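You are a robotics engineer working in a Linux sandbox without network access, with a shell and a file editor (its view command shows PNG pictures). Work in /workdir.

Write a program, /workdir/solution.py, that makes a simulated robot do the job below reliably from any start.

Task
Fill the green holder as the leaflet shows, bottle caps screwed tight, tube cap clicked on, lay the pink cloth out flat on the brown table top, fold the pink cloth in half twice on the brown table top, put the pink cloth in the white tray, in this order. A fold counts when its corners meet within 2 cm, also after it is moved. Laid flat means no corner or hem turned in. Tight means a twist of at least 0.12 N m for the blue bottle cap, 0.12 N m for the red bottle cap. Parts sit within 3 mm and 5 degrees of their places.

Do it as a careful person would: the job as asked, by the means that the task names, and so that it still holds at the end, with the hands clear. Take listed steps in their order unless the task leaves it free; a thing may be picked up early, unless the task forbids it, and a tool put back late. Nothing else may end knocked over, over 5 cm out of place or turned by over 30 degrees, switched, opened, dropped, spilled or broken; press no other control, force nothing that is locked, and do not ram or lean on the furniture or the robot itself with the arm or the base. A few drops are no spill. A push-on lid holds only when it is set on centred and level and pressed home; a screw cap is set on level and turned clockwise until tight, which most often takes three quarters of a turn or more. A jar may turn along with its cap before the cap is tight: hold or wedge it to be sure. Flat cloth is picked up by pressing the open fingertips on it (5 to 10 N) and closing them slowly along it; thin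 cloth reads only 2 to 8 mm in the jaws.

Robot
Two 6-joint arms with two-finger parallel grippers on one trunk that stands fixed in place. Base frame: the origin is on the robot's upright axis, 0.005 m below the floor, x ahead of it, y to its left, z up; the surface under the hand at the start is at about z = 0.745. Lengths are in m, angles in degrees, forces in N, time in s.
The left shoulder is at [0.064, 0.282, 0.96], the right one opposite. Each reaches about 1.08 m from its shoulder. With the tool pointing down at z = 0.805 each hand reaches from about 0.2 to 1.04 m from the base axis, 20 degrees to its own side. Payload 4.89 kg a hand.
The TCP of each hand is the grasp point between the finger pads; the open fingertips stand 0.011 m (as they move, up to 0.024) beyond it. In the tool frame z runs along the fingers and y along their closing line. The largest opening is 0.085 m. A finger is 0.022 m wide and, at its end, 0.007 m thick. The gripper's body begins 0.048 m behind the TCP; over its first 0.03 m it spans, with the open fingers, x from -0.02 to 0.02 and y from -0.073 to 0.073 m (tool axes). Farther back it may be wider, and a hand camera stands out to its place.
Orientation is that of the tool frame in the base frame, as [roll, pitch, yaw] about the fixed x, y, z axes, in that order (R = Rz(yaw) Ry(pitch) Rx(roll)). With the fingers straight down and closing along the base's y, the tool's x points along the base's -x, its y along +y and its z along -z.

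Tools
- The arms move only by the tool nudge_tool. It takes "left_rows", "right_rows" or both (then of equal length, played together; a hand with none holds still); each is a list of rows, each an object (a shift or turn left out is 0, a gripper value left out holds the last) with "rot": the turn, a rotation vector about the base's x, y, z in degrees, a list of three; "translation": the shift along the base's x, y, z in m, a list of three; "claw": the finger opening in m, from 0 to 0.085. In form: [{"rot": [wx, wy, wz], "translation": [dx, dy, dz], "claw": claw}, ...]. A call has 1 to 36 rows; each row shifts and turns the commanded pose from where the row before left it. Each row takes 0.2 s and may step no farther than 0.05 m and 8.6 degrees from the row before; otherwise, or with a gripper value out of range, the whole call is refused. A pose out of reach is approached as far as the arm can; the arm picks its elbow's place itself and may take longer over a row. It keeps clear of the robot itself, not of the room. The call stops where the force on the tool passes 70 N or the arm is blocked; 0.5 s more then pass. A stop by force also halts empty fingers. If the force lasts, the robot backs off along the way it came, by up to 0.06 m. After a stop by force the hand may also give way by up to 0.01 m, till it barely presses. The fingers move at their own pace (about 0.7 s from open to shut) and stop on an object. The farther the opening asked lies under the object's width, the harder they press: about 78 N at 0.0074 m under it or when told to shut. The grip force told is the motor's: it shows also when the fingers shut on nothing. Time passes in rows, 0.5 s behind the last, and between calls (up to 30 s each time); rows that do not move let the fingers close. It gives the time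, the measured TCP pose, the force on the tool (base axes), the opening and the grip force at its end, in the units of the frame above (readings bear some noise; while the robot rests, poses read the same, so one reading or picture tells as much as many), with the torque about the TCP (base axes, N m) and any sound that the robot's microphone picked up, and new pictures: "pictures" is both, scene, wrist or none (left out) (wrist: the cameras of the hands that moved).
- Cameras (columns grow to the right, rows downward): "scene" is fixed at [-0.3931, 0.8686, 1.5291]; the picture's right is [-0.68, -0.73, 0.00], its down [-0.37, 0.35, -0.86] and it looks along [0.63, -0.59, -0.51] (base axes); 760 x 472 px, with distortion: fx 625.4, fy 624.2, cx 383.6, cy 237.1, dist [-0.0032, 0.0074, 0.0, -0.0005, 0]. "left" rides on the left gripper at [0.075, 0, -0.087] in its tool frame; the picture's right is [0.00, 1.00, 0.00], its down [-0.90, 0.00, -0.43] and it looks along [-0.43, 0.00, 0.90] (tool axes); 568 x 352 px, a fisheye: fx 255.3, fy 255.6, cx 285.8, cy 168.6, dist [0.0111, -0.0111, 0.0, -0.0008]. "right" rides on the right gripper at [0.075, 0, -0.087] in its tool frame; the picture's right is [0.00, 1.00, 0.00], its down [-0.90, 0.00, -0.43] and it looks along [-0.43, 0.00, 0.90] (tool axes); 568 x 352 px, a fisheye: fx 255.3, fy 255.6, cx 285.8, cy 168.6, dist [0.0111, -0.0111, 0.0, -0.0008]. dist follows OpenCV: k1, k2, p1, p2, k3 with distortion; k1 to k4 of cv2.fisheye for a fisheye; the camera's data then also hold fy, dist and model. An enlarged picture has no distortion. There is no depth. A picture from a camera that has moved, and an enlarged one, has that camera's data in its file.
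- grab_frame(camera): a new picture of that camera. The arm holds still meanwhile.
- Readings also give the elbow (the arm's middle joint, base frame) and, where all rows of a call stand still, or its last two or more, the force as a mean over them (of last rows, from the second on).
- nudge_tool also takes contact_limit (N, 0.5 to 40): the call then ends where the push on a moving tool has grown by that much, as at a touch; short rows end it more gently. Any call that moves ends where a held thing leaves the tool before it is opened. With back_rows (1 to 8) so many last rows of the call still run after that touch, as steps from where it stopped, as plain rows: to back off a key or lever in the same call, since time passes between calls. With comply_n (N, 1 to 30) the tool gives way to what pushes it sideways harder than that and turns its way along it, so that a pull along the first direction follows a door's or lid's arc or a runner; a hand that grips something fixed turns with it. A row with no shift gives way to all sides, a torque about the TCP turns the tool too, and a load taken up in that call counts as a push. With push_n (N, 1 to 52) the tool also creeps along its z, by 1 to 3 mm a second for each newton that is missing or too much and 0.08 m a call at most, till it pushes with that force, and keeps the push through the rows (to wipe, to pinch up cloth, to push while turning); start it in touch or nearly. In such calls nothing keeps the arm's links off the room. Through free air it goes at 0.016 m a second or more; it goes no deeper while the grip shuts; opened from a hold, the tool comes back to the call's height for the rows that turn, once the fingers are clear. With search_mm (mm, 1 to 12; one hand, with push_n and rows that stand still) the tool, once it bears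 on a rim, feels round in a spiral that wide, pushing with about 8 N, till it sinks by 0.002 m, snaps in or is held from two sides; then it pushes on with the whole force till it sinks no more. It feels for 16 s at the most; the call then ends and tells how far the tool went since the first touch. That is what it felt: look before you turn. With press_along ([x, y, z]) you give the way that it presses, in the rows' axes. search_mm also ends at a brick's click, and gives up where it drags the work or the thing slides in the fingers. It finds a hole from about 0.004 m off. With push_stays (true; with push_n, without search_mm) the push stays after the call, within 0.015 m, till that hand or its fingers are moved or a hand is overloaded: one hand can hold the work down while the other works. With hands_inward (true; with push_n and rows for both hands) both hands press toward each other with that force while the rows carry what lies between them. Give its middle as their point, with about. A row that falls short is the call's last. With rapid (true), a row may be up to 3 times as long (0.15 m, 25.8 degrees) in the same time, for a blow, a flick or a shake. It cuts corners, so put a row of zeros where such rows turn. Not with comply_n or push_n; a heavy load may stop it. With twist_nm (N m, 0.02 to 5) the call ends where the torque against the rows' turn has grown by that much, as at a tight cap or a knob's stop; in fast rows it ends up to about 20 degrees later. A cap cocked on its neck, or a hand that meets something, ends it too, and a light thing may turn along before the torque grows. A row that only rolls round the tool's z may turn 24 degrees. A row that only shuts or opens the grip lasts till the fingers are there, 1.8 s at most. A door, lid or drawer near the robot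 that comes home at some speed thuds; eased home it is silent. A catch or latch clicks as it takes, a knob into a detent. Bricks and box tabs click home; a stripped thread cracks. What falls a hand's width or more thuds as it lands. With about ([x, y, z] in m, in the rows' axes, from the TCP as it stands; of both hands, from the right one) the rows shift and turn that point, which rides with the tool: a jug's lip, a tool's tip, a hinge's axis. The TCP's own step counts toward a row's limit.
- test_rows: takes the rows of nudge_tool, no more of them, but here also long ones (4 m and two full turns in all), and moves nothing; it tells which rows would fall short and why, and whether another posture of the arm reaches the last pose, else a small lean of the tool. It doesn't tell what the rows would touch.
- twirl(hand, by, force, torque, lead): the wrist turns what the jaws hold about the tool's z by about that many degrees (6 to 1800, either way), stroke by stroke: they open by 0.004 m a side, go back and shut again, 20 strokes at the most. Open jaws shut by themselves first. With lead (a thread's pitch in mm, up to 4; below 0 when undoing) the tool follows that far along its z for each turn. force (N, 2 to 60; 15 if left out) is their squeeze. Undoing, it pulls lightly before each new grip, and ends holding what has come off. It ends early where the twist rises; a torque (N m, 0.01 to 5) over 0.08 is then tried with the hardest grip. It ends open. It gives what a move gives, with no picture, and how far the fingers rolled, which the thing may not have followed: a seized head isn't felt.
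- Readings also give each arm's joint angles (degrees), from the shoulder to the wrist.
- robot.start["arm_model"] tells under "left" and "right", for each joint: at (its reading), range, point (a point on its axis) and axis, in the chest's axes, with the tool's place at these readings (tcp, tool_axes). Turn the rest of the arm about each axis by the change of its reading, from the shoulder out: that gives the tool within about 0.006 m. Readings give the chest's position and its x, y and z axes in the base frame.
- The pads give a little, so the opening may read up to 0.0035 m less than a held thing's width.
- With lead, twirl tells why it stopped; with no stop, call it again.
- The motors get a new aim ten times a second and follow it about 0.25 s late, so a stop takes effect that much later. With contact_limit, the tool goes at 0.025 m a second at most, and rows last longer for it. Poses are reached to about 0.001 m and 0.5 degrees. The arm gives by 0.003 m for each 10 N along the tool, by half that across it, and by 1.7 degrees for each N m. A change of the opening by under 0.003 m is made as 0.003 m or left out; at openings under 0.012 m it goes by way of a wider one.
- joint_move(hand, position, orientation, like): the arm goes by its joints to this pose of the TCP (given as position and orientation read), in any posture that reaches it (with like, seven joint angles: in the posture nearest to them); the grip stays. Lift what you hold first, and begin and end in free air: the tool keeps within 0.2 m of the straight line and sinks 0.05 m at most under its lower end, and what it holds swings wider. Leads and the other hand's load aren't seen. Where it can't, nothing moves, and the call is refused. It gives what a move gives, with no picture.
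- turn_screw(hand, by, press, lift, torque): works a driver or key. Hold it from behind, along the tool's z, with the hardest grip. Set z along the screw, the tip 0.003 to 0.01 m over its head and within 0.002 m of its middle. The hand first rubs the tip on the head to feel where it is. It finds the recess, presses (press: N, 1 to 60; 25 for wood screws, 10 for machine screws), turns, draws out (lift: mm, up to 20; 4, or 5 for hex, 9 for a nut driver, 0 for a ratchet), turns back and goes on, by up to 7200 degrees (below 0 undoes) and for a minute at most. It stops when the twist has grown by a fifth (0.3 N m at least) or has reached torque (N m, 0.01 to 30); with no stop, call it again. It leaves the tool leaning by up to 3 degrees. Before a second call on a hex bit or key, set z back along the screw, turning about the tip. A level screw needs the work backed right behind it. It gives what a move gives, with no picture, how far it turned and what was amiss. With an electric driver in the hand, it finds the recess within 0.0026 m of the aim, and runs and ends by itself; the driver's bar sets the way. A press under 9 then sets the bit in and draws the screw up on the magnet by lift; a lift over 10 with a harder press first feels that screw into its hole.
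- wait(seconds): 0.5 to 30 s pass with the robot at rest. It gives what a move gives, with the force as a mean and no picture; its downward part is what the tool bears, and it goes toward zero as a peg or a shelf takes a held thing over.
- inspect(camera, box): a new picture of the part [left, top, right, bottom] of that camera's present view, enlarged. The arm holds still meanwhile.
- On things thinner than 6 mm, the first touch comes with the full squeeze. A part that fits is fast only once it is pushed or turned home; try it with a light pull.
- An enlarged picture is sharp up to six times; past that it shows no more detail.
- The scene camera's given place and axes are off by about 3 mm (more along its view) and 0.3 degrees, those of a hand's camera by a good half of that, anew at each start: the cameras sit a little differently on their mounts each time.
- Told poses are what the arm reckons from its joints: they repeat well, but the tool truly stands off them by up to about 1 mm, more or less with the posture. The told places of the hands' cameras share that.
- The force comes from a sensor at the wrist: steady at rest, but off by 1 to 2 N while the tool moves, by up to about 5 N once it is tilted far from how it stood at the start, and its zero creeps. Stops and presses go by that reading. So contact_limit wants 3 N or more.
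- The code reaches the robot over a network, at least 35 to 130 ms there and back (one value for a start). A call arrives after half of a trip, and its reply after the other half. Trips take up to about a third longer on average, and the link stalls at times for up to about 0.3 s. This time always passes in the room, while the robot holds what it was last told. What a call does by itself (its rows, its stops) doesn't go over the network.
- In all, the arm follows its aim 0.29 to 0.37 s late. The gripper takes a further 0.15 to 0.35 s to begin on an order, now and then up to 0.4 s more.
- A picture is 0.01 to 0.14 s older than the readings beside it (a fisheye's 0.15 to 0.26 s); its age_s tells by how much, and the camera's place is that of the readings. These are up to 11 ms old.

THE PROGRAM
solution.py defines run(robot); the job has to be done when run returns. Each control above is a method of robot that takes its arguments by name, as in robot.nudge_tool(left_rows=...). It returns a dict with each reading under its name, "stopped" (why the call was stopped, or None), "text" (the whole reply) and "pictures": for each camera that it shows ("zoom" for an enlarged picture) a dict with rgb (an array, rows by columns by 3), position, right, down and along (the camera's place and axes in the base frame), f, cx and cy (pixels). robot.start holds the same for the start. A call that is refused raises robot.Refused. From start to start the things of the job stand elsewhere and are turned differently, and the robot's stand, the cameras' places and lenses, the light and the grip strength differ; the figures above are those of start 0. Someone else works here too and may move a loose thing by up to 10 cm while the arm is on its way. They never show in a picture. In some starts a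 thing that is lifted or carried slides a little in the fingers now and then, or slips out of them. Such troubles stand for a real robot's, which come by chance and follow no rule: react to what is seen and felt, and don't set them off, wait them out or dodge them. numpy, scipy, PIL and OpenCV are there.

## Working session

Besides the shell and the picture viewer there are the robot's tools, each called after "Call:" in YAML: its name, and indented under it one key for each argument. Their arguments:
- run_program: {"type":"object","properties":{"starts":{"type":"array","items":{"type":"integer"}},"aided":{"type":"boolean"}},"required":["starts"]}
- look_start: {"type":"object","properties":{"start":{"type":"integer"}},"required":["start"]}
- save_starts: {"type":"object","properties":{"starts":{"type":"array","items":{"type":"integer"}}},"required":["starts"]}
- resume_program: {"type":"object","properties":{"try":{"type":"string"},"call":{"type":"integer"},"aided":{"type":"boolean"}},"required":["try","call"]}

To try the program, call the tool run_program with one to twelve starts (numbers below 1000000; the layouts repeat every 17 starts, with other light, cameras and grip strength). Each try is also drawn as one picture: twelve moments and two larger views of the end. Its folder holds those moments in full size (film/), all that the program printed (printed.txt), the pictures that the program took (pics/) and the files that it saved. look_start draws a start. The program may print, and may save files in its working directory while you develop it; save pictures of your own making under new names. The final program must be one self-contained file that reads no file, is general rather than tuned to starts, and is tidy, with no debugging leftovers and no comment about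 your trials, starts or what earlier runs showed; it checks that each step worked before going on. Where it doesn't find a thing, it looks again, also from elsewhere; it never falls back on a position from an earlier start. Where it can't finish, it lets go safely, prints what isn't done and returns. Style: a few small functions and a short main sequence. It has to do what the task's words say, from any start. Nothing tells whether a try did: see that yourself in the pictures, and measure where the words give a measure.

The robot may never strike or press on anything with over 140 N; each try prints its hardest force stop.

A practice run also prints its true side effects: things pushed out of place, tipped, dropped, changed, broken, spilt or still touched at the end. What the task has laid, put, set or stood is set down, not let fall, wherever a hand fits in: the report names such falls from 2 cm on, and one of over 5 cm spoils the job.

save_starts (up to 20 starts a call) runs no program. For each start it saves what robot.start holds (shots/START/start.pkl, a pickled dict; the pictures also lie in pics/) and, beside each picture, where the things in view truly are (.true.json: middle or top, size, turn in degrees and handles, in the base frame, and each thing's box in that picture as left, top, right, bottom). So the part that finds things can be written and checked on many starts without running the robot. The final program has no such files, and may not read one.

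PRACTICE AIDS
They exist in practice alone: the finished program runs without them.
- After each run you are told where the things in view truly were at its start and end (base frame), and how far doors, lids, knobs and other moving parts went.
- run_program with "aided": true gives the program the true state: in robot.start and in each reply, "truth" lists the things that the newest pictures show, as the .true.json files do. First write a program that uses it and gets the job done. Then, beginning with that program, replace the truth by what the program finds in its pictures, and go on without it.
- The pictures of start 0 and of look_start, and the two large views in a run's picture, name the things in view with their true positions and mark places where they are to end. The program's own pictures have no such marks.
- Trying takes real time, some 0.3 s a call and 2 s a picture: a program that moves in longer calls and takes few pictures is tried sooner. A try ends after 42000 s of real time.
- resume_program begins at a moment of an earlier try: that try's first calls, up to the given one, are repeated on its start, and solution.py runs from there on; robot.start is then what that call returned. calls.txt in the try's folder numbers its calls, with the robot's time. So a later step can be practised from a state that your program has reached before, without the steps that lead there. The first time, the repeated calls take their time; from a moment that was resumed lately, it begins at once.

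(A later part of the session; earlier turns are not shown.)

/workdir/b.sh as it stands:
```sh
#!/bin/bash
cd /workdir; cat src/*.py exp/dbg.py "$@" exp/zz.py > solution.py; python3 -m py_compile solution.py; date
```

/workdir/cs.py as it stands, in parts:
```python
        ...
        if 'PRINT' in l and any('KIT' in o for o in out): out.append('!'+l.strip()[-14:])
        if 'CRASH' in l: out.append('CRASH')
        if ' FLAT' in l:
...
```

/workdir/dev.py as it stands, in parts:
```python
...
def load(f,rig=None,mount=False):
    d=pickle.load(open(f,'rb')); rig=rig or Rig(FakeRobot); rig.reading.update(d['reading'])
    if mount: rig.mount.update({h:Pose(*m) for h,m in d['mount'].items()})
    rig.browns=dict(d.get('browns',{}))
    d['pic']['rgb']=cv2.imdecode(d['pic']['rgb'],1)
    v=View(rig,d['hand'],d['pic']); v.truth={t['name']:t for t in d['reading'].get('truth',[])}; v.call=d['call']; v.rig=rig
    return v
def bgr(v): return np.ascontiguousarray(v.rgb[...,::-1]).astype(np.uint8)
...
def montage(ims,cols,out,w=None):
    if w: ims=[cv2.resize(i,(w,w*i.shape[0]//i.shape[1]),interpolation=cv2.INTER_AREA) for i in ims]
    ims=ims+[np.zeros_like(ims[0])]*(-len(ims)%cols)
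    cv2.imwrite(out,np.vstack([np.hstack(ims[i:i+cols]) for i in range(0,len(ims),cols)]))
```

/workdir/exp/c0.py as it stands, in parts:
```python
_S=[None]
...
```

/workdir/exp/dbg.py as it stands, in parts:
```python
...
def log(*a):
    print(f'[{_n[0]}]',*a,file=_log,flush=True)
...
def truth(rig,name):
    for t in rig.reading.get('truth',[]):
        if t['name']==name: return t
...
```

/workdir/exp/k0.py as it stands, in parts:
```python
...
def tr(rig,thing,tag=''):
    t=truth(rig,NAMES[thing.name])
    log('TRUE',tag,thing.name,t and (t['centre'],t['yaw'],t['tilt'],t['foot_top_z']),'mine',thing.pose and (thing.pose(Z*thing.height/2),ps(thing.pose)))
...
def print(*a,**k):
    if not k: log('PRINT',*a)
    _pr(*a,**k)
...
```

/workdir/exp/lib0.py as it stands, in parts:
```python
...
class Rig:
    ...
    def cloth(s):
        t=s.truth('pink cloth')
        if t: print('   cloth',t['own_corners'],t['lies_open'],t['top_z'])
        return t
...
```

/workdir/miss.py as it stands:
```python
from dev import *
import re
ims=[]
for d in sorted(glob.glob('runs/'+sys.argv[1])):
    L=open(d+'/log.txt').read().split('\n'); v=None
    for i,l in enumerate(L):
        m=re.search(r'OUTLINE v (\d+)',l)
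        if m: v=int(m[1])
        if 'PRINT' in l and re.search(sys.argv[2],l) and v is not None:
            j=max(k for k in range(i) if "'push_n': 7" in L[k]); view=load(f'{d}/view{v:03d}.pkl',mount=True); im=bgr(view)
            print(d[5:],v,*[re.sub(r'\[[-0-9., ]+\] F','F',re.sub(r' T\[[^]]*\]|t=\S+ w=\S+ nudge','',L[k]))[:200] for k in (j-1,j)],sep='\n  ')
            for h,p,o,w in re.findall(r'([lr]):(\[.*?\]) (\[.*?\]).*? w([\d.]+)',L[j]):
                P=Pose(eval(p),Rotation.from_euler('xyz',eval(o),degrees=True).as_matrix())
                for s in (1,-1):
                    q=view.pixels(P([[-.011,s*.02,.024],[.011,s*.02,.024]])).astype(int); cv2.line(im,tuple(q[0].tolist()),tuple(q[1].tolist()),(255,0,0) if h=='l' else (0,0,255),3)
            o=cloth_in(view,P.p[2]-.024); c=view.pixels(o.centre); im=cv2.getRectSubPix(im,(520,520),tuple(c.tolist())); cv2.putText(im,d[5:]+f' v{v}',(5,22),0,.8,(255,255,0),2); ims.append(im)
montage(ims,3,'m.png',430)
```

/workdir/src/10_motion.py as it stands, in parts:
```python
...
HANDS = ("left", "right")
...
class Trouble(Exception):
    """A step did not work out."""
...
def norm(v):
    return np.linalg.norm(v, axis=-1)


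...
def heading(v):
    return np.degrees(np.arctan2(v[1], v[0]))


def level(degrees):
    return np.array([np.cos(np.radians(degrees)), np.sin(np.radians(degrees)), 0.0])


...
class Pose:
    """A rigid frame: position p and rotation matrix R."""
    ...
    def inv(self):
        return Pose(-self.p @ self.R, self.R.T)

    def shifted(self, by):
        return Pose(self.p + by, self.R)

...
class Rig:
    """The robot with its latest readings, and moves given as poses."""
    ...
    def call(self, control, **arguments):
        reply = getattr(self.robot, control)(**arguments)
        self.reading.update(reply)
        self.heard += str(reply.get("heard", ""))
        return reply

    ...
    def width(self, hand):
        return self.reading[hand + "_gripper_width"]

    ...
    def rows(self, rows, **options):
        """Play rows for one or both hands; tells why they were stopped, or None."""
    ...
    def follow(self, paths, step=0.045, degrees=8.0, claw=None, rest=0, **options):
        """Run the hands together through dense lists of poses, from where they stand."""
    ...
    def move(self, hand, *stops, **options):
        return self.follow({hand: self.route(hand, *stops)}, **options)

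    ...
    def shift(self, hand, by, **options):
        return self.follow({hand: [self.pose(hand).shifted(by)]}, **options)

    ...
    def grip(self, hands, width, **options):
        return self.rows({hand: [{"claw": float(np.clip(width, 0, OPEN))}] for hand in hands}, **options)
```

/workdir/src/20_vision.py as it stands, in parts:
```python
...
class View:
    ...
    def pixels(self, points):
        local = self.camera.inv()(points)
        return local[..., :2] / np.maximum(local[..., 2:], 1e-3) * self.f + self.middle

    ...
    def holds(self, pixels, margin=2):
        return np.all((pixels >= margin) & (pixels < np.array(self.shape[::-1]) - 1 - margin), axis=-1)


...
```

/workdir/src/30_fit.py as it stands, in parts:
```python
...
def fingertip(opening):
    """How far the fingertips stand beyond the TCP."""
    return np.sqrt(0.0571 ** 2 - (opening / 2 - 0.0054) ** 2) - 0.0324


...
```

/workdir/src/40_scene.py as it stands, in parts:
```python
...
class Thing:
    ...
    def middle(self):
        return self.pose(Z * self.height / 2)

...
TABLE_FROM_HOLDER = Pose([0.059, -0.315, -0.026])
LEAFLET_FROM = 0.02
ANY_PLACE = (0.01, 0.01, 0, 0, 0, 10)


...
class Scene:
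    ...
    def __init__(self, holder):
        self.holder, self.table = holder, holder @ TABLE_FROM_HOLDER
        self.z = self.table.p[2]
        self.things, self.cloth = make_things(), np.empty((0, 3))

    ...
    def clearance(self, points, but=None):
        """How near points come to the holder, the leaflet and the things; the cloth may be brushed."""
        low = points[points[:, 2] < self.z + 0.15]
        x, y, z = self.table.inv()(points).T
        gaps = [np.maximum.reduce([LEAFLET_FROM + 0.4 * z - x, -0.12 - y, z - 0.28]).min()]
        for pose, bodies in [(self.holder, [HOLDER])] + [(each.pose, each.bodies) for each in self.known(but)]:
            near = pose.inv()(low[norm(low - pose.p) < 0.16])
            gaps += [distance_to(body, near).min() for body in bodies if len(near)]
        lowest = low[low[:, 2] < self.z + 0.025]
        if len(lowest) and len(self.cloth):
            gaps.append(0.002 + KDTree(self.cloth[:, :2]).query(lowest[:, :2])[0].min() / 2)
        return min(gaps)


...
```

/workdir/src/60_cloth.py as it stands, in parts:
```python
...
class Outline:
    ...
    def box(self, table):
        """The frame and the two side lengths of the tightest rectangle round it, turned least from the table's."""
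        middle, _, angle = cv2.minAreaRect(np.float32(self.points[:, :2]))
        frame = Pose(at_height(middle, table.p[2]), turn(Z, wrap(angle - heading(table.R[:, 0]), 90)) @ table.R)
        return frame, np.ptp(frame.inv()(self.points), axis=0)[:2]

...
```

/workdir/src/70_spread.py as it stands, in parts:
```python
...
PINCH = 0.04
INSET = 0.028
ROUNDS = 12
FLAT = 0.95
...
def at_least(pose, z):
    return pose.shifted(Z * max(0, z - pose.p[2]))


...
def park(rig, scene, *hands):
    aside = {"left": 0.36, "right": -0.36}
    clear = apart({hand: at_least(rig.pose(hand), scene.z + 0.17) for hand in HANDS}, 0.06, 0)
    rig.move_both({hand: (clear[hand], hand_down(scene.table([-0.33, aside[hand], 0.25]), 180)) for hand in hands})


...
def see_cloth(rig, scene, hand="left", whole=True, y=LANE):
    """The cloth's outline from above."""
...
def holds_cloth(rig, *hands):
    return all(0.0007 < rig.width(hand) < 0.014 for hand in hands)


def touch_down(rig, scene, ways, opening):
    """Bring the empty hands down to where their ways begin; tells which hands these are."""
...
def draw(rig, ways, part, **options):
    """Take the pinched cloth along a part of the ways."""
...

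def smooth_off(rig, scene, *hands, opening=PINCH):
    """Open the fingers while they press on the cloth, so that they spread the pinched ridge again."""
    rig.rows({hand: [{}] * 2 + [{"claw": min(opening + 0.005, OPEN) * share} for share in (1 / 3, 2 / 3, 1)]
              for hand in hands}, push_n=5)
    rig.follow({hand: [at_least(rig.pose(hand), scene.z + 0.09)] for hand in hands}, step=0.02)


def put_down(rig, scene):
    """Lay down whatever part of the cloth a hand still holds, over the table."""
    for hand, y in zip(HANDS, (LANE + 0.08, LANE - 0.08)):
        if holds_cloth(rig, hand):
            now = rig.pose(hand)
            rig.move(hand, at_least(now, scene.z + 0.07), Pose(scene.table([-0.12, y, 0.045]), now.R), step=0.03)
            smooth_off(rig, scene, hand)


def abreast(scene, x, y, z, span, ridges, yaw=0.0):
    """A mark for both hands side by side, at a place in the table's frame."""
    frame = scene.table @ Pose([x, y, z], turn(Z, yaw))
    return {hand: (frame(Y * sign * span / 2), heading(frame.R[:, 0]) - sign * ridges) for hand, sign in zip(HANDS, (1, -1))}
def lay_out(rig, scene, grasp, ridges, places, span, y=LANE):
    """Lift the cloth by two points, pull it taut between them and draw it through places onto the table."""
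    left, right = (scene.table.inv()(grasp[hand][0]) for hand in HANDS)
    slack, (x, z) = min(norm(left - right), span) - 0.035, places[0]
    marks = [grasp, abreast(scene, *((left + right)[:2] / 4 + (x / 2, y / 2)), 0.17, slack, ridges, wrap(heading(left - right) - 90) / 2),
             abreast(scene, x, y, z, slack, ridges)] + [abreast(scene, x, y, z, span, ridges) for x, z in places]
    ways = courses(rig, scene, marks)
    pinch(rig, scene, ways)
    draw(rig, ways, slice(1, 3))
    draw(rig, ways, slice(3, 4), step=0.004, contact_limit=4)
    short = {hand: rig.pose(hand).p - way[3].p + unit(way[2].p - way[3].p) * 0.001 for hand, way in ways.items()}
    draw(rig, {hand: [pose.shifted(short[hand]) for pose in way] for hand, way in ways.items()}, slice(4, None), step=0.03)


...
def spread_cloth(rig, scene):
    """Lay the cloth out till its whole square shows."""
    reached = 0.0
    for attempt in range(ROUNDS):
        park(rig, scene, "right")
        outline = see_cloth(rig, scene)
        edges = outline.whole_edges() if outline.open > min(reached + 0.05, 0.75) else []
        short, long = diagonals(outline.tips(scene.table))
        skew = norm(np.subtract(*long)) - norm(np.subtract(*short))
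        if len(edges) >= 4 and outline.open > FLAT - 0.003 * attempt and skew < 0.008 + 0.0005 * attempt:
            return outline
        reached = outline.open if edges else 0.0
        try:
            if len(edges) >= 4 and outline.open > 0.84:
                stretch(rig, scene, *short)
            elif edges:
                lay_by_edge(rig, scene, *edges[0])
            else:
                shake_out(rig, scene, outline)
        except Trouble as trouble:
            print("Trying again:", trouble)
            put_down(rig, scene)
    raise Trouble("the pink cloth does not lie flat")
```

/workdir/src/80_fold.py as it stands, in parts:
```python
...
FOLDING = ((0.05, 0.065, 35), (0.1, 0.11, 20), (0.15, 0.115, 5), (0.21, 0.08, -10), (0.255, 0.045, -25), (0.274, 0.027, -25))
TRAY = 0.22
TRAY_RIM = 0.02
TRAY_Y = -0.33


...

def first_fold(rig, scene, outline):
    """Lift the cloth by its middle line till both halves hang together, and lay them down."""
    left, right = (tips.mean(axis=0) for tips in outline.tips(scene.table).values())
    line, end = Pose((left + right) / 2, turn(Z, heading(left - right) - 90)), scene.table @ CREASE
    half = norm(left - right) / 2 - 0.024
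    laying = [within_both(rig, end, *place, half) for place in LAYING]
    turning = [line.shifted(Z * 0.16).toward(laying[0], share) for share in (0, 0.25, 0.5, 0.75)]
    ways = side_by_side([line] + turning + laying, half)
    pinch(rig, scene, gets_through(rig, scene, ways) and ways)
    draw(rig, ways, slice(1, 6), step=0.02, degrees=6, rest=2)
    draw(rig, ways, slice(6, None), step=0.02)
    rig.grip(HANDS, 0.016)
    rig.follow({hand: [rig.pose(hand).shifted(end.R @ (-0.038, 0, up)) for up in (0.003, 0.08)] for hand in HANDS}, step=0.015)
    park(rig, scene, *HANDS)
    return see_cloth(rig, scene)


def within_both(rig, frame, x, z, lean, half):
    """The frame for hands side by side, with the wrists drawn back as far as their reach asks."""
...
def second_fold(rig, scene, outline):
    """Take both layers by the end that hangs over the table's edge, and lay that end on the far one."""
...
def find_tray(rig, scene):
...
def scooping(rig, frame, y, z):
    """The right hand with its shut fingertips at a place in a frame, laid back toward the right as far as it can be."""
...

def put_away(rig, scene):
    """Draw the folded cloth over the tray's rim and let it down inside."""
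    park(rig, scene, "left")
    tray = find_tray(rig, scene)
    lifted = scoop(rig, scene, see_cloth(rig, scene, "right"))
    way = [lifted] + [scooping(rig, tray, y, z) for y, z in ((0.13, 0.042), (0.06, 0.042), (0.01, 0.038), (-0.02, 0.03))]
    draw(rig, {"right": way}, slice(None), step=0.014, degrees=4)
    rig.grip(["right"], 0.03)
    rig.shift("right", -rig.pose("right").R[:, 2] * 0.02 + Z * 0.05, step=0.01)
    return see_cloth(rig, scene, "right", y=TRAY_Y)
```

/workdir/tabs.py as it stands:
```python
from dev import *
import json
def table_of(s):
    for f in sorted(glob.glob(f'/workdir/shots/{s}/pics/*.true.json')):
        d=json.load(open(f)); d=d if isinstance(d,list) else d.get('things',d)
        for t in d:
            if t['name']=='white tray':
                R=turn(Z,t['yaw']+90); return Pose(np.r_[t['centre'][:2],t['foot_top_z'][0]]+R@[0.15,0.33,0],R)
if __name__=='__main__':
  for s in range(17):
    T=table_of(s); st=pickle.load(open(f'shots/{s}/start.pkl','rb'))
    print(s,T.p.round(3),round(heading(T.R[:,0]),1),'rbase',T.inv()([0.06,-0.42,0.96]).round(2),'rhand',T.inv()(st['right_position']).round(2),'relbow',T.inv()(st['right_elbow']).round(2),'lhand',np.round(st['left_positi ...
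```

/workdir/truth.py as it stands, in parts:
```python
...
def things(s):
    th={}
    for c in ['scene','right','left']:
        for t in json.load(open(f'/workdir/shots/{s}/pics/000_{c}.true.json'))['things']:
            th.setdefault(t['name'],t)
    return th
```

View /workdir/m.png

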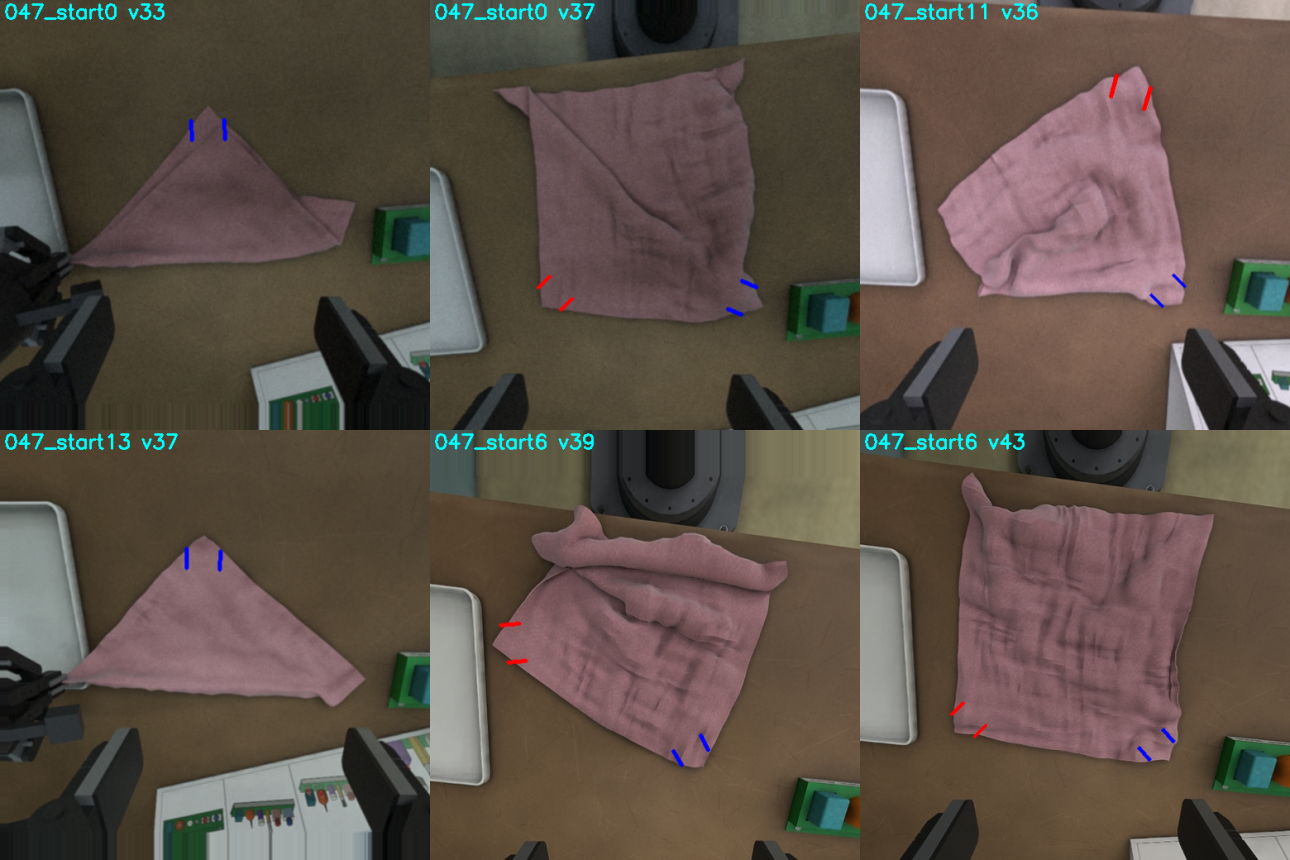

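```bash
cd /workdir && python3 - <<'E'
def sub(p,*pairs):
    s=open(p).read()
    for a,b in zip(pairs[::2],pairs[1::2]):
        assert s.count(a)==1,(p,a,s.count(a)); s=s.replace(a,b)
    open(p,'w').write(s)
open('ed.py','w').write('''def sub(p,*pairs):
    s=open(p).read()
    for a,b in zip(pairs[::2],pairs[1::2]):
        assert s.count(a)==1,(p,a,s.count(a)); s=s.replace(a,b)
    open(p,'w').write(s)
def refn(p,name,new):
    """replace top-level def name by new text"""
    import re
    s=open(p).read(); m=re.search(r'^(@.*\\n)?def '+name+r'\\(.*?(?=\\n\\n\\n|\\Z)',s,re.S|re.M) if False else re.search(r'^def '+name+r'\\(.*?(?=\\n\\n\\n|\\n?\\Z)',s,re.S|re.M)
    assert m,name
    s=s[:m.start()]+new.strip('\\n')+s[m.end():] if new else s[:m.start()]+s[m.end():].lstrip('\\n')
    open(p,'w').write(s)
''')
from ed import *
sub('src/70_spread.py','INSET = 0.028','INSET = 0.032','ROUNDS = 12','ROUNDS = 20',
'''    pinch(rig, scene, ways)
    draw(rig, ways, slice(1, 3))
    draw(rig, ways, slice(3, 4), step=0.004''','''    pinch(rig, scene, ways, {hand: level(ridge) for hand, (_, ridge) in grasp.items()})
    draw(rig, ways, slice(1, 3))
    draw(rig, ways, slice(3, 4), step=0.004''',
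'''    pinch(rig, scene, ways)
    draw(rig, ways, slice(1, 3))
    rig.rows''','''    pinch(rig, scene, ways, {"right": corner.inward})
    draw(rig, ways, slice(1, 3))
    rig.rows''',
'FLAT - 0.003 * attempt and skew < 0.008 + 0.0005 * attempt','FLAT - 0.0015 * attempt and skew < 0.007 + 0.0003 * attempt')
refn('src/70_spread.py','pinch','''
def pinch(rig, scene, ways, inward=None):
    """Press the open fingertips on the cloth, shut them along it and lift it a little; a hand that misses goes inward."""
    for _ in range(3 if inward else 1):
        hands = touch_down(rig, scene, ways, PINCH)
        closing = [{}] * 3 + [{"claw": PINCH * share} for share in (3 / 4, 2 / 4, 1 / 4, 0)] + [{}] * 3
        rig.rows({hand: closing for hand in hands}, push_n=7)
        rig.follow({hand: [rig.pose(hand).shifted(Z * 0.015)] for hand in hands}, step=0.01, claw=0)
        if holds_cloth(rig, *ways):
            return
        ways = inward and {hand: [way[0].shifted(inward[hand] * 0.01), *way[1:]] for hand, way in ways.items()}
    raise Trouble("the cloth was not caught")
''')
refn('src/70_spread.py','smooth_off','''
def smooth_off(rig, scene, *hands):
    """Open the fingers while they press on the cloth, so that they spread the pinched ridge again."""
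    rig.rows({hand: [{}] * 2 + [{"claw": (PINCH + 0.005) * share} for share in (1 / 3, 2 / 3, 1)] for hand in hands}, push_n=5)
    rig.follow({hand: [at_least(rig.pose(hand), scene.z + 0.09)] for hand in hands}, step=0.02)
''')
refn('src/70_spread.py','put_down','''
def put_down(rig, scene):
    """Let down what a hand still holds of the cloth, on the free part of the table, and take the hands away."""
    for hand in sorted(HANDS, key=lambda hand: holds_cloth(rig, hand)):
        if holds_cloth(rig, hand):
            now = rig.pose(hand)
            tip = now(Z * fingertip(0))
            down = now.shifted(scene.table(np.clip(scene.table.inv()(tip), (-0.29, -0.14, 0.015), (-0.03, 0.1, 0.015))) - tip)
            rig.move(hand, at_least(now, down.p[2] + 0.03), at_least(down, max(now.p[2], down.p[2] + 0.03)), down, step=0.03)
        rig.grip([hand], PINCH)
        park(rig, scene, hand)
''')
sub('src/40_scene.py','''        self.z = self.table.p[2]
''','''        self.z, self.tray = self.table.p[2], self.table @ Pose([-0.15, TRAY_Y, 0])
''','LEAFLET_FROM = 0.02\n','LEAFLET_FROM = 0.02\nTRAY, TRAY_RIM, TRAY_Y = 0.22, 0.02, -0.33\n',
'''        for pose, bodies in [(self.holder''','''        x, y, z = abs(self.tray.inv()(points)).T
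        gaps.append(np.maximum(abs(np.maximum(x, y) - TRAY / 2) - 0.004, z - TRAY_RIM).min())
        for pose, bodies in [(self.holder''','to the holder, the leaflet and the things','to the leaflet, the tray\'s rim, the holder and the things')
p='src/80_fold.py'
sub(p,'TRAY = 0.22\nTRAY_RIM = 0.02\nTRAY_Y = -0.33\n','FOUR_LAYERS = 0.0029\n',
'''    park(rig, scene, *HANDS)
    return see_cloth(rig, scene)


def within_both''','''    park(rig, scene, *HANDS)
    return neat(scene, see_cloth(rig, scene), (0.309, 0.157), 0.465)


def within_both''','''    park(rig, scene, *HANDS)
    return see_cloth(rig, scene)
''','''    park(rig, scene, *HANDS)
    neat(scene, see_cloth(rig, scene), (0.161, 0.165), 0.235)
''','def first_fold','''def neat(scene, outline, longest, least):
    """The outline, if no layer sticks out of the rectangle that a fold should leave, and it fills that rectangle."""
    if np.any(outline.box(scene.table)[1] > longest) or outline.open < least:
        raise Trouble("the corners of the folded cloth do not meet")
    return outline


def first_fold''')
refn(p,'scoop','''
def slip_out(rig):
    rig.grip(["right"], 0.03)
    rig.shift("right", -rig.pose("right").R[:, 2] * 0.02 + Z * 0.05, step=0.01)


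def scoop(rig, scene):
    """Slide one finger under the stack's right side and shut the jaws on all four layers; gives the pose to lift it to."""
    for depth in (0.05, 0.058, 0.066, 0.066):
        frame, sides = neat(scene, see_cloth(rig, scene, "right"), (0.163, 0.167), 0.22).box(scene.table)
        y = -sides[1] / 2 - 0.002
        rig.move("right", scooping(rig, frame, y, 0.12), scooping(rig, frame, y, 0.033), claw=PINCH)
        rig.shift("right", -Z * 0.02, step=0.003, contact_limit=3)
        rig.follow({"right": [rig.pose("right").shifted(frame.R @ (0, by, 0.0005)) for by in (0, depth)]}, step=0.006)
        rig.rows({"right": [{"claw": PINCH * share} for share in (2 / 3, 1 / 3, 0)] + [{}] * 3})
        if rig.width("right") > FOUR_LAYERS:
            return scooping(rig, frame, y + depth - 0.02, 0.04)
        slip_out(rig)
    raise Trouble("the folded cloth was not caught whole")
''')
refn(p,'put_away','''
def put_away(rig, scene):
    """Draw the folded cloth over the tray's rim and let it down inside."""
    park(rig, scene, "left")
    scene.tray = find_tray(rig, scene)
    way = [scoop(rig, scene)] + [scooping(rig, scene.tray, y, z) for y, z in OVER_RIM]
    draw(rig, {"right": way}, slice(None), step=0.014, degrees=4)
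    slip_out(rig)
    outline = neat(scene, see_cloth(rig, scene, "right", y=TRAY_Y), (0.165, 0.17), 0.225)
    if abs(scene.tray.inv()(outline.points)[:, :2]).max() > TRAY / 2 + 0.003:
        raise Trouble("the cloth is not inside the tray")


def fold_away(rig, scene):
    """Spread, fold and put away the cloth; what goes wrong on the way is begun again from the flat cloth."""
    scene.cloth = scene.cloth[:0]
    for _ in range(6):
        outline = spread_cloth(rig, scene)
        try:
            second_fold(rig, scene, first_fold(rig, scene, outline))
            return put_away(rig, scene)
        except Trouble as trouble:
            print("Trying again:", trouble)
            put_down(rig, scene)
    raise Trouble("the pink cloth does not lie folded in the tray")
''')
sub(p,'FOUR_LAYERS = ','# The way of the fingertips into the tray, as (y, z) from its middle.\nOVER_RIM = ((0.13, 0.042), (0.06, 0.042), (0.01, 0.038), (-0.025, 0.03))\nFOUR_LAYERS = ')
open('src/90_run.py','w').write('''

# ---------------------------------------------------------------- the job

def run(robot):
    rig, scene = Rig(robot), None
    undone = ["fill the holder", "spread, fold and put away the cloth"]
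    try:
        scene = find_scene(rig)
        for step in (fill_holder, fold_away):
            step(rig, scene)
            undone.pop(0)
    except (Trouble, robot.Refused) as trouble:
        print(f"Stopped, because {trouble}. Not done: {'; '.join(undone)}.")
    if scene:
        put_down(rig, scene)
''')
E
cat > exp/h1.py <<'E'
def _after(name,fn):
    f=globals()[name]
    def g(*a,**k):
        log('>>',name)
        try: return f(*a,**k)
        finally: fn(*a)
    globals()[name]=g
_fs=find_scene
def find_scene(rig):
    s=_fs(rig); log('TABLE',s.table.p.round(5).tolist(),round(heading(s.table.R[:,0]),2),'mount',rig.mount['left'].p.round(5).tolist()); _S[0]=s; return s
def _kitend(rig,scene):
    rig.call('grab_frame',camera='scene')
    for th in scene.things.values(): tr(rig,th,'end')
    log('KIT DONE',rig.reading['time'])
_after('fill_holder',_kitend)
_after('spread_cloth',lambda rig,s: log('FLAT',rig.reading['time']))
_after('stretch',lambda *a:0)
_neat=neat
def neat(scene,o,longest,least):
    log('STEP',{.465:'first_fold',.235:'second_fold',.22:'prescoop'}.get(least,'tray'),0,o.box(scene.table)[1],round(o.open,3)); return _neat(scene,o,longest,least)
_so=slip_out
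def slip_out(rig): log('SCOOPW',rig.width('right'),rig.reading['right_grip_force']); _so(rig)
E
sed -i "s/        if 'CRASH' in l/        if 'SCOOPW' in l: out.append('w'+l.split()[2])\n&/" cs.py
./b.sh exp/k0.py exp/c0.py exp/h1.py
```

```text
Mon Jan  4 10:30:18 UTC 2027
```

```bash
cd /workdir; for d in runs/0*; do if grep -q "PLAN" $d/log.txt 2>/dev/null; then echo "$d plans $(grep -c PLAN $d/log.txt) $(sed '/KIT DONE/q' $d/log.txt | grep PRINT | cut -c1-110 | uniq -f1 -c | head -4 | tr '\n' ' ' | tr -s ' ')"; fi; done | tail -42; sed -n '/^\[[67][0-9]\]/p' runs/047_start16/log.txt | grep -vE '^\[[0-9]+\]     t=' | cut -c1-220 | head -12
```

```text
runs/012_start0 plans 1 
runs/013_start0 plans 6 
runs/014_start0 plans 8 
runs/014_start16 plans 8 
runs/014_start22 plans 6 
runs/014_start7 plans 7 
runs/015_start1 plans 1 
runs/015_start2 plans 1 
runs/015_start3 plans 1 
runs/015_start4 plans 1 
runs/015_start5 plans 1 
runs/015_start6 plans 1 
runs/015_start8 plans 1 
runs/015_start9 plans 1 
runs/016_start5 plans 11  1 [133] PRINT Trying again: the hand was stopped on its way: stopped in row 3 (left hand): the held thing left t 
runs/017_start5 plans 9 
runs/018_start1 plans 4  1 [53] PRINT Trying again: the blue cap is no longer where it was 6 [101] PRINT Trying again: the red cap was not found 1 [267] PRINT FAILED the red cap is not in its place 
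runs/018_start10 plans 8  3 [74] PRINT Trying again: the blue cap did not screw down tight 1 [135] PRINT Trying again: the blue cap is no longer where it was 2 [165] PRINT Trying again: the blue cap did not screw down tight 1 [194] PRINT FAILED the blue cap is not in its place 
runs/018_start11 plans 5  5 [123] PRINT Trying again: the brush was not found 1 [192] PRINT FAILED the brush is not in its place 
runs/018_start12 plans 10  1 [89] PRINT Trying again: the brush is no longer where it was 
runs/018_start2 plans 9 
runs/018_start3 plans 1  1 [20] PRINT Trying again: the hand was stopped on its way: stopped in row 7 (left hand): the held thing left th 5 [41] PRINT Trying again: the cleaner bottle was not found 1 [142] PRINT FAILED the cleaner bottle is not in its place 
runs/018_start4 plans 10  1 [53] PRINT Trying again: the fingers met something at the blue cap 
runs/018_start6 plans 5  5 [123] PRINT Trying again: the brush was not found 1 [192] PRINT FAILED the brush is not in its place 
runs/018_start8 plans 12  1 [20] PRINT Trying again: the hand was stopped on its way: stopped in row 19 (left hand): the held thing left t 1 [37] PRINT Trying again: the cleaner bottle was not found 1 [192] PRINT Trying again: the hand was stopped on its way: stopped in row 7 (left hand): the held thing left t 
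runs/018_start9 plans 1  6 [67] PRINT Trying again: the anti-static bottle was not found 1 [267] PRINT FAILED the anti-static bottle is not in its place 
runs/019_start10 plans 11  7 [83] PRINT Trying again: the brush is no longer where it was 1 [114] PRINT FAILED the brush is not in its place 
runs/019_start3 plans 10  1 [119] PRINT Trying again: the tube cap is no longer where it was 
runs/047_start0 plans 9 
runs/047_start10 plans 9 
runs/047_start11 plans 9 
runs/047_start13 plans 10  1 [83] PRINT Trying again: the brush is no longer where it was 
runs/047_start14 plans 9 
runs/047_start15 plans 10  1 [133] PRINT Trying again: the block is no longer where it was 
runs/047_start16 plans 5  1 [87] PRINT Trying again: the hand was stopped on its way: stopped in row 5 (left hand): the held thing left th 6 [92] PRINT Trying again: the hand has no room to take the brush 1 [108] PRINT FAILED the brush is not in its place 
runs/047_start6 plans 9 
runs/047_start7 plans 9 
runs/047_start9 plans 9 
[60] SEAT blue cap [ 0.7 -0.2  6.4] F [ 0.2 -1.   1.1]
[65] TOP 0.6
[67]   SCENE v 14 block:0.99 blower:0.30 tube:0.76 brush:0.67L red ca:1.00 tube c:0.98
[67] PLAN red cap [657.6, 95.7, 748.7] z[0.0, 0.0, 1.0] yaw23.7 w0.023 o0.041 take [657.6, 95.7, 777.1] z[0.0, 0.0, -1.0] yaw158.7 0.0326 put [841.7, 346.3, 843.1] z[0.0, 0.0, -1.0] yaw-87.6 0.0080 0.3s
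[69]   FIT red cap v 15 1.00 d [0.6 0.6 0. ] [0.  0.  0.9]
[74] SEAT red cap [-0.7 -0.3  6.3] F [ 0.  -0.2  1.7]
[79] TOP 0.8
```

```bash
cd /workdir && python3 - <<'E'
from dev import *
ims=[]
for f in sorted(glob.glob('runs/047_start16/view0*.pkl'))[16:22]:
    v=load(f); i=bgr(v); i=cv2.resize(i,(430,430*i.shape[0]//i.shape[1])); c=np.zeros((430,430,3),np.uint8); c[:min(430,i.shape[0])]=i[:430]; ims.append(c)
montage(ims,3,'m.png')
E
```

```text
(no output)
```

View /workdir/m.png

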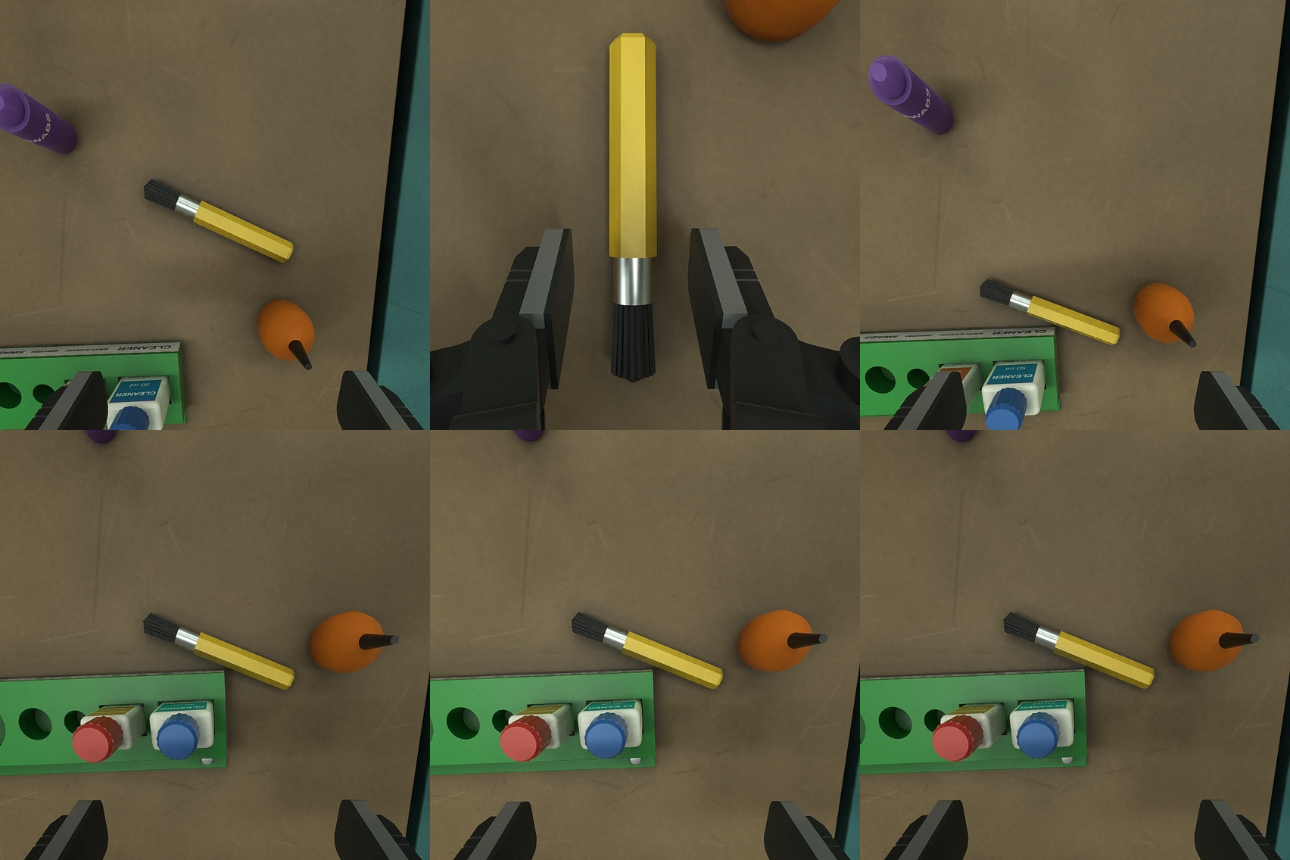

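```bash
cd /workdir && python3 - <<'E'
from dev import *
from tabs import table_of
import json,os
for s in sorted(map(int,os.listdir('shots'))):
    T=table_of(s); th={}
    for f in glob.glob(f'shots/{s}/pics/*.true.json'):
        d=json.load(open(f)); d=d if isinstance(d,list) else d.get('things',d)
        for t in d: th[t['name']]=t
    odd=[(n[:12],t['tilt']) for n,t in th.items() if t.get('tilt',0)>2 and 'brush' not in n and 'leaflet' not in n]
    c=th['pink cloth']; cc=T.inv()(c['centre'])
    near=sorted((round(float(norm((T.inv()(t['centre'])-cc)[:2])),2),n[:14]) for n,t in th.items() if any(k in n for k in('bottle','tube','brush','block','blower')))[:1]
    print(s,s%17,odd,cc[:2].round(2),near,end=' | ')
ims=[]
for f in sorted(glob.glob('runs/018_start1/view0*.pkl'))[3:22]:
    v=load(f); T=table_of(1); t=v.truth.get('red bottle cap')
    if t and v.holds(v.pixels(np.array(t['centre'])),60): ims.append(cv2.resize(cv2.getRectSubPix(bgr(v),(300,300),tuple(v.pixels(np.array(t['centre'])).tolist())),(400,400)))
montage(ims[:3],3,'m.png'); print(t,T.inv()(t['centre']) if t else '')
E
```

```text
0 0 [] [-0.09 -0.03] [(0.18, 'blue bottle ca')] | 1 1 [] [-0.08  0.  ] [(0.07, 'red bottle cap')] | 2 2 [] [-0.14 -0.02] [(0.09, 'orange dust bl')] | 3 3 [] [-0.07 -0.05] [(0.12, 'blue bottle ca')] | 4 4 [] [-0.01 -0.02] [(0.15, 'anti-static dr')] | 5 5 [] [-0.05  0.03] [(0.12, 'anti-static dr')] | 6 6 [] [-0.01 -0.03] [(0.18, 'teal polishing')] | 7 7 [] [-0.09 -0.  ] [(0.12, 'cleaner droppe')] | 8 8 [] [-0.09 -0.06] [(0.14, 'orange dust bl')] | 9 9 [] [-0.13 -0.03] [(0.11, 'anti-static dr')] | 10 10 [] [-0.11 -0.06] [(0.12, 'orange dust bl')] | 11 11 [] [-0.05  0.01] [(0.16, 'anti-static dr')] | 12 12 [] [-0.1  -0.01] [(0.17, 'cleaner droppe')] | 13 13 [] [-0.05  0.  ]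 [(0.14, 'orange dust bl')] | 14 14 [] [-0.1 -0. ] [(0.1, 'orange dust bl')] | 15 15 [] [-0.13 -0.06] [(0.19, 'red bottle cap')] | 16 16 [] [-0.04 -0.02] [(0.11, 'anti-static dr')] | 17 0 [] [-0.09 -0.03] [(0.18, 'blue bottle ca')] | 18 1 [] [-0.08  0.  ] [(0.07, 'red bottle cap')] | 19 2 [] [-0.14 -0.02] [(0.09, 'orange dust bl')] | 34 0 [] [-0.09 -0.03] [(0.18, 'blue bottle ca')] | 51 0 [] [-0.09 -0.03] [(0.18, 'blue bottle ca')] | 1000 14 [] [-0.1 -0. ] [(0.1, 'orange dust bl')] | 5003 5 [] [-0.05  0.03] [(0.12, 'anti-static dr')] | 77777 2 [] [-0.14 -0.02] [(0.09, 'orange dust bl')] | 123456 2 [] [-0.14 -0.02] [(0.09, 'orange dust bl')] | 999999 8 [] [-0.09 -0.06] [(0.14, 'orange dust bl')] | {'name': 'red bottle cap', 'centre': [0.761, -0.029, 0.756], 'size': [0.023, 0.023, 0.023], 'yaw': -161.0, 'tilt': 0, 'foot_top_z': [0.745, 0.768]} [-0.1493  0.0352  0.011 ]
```

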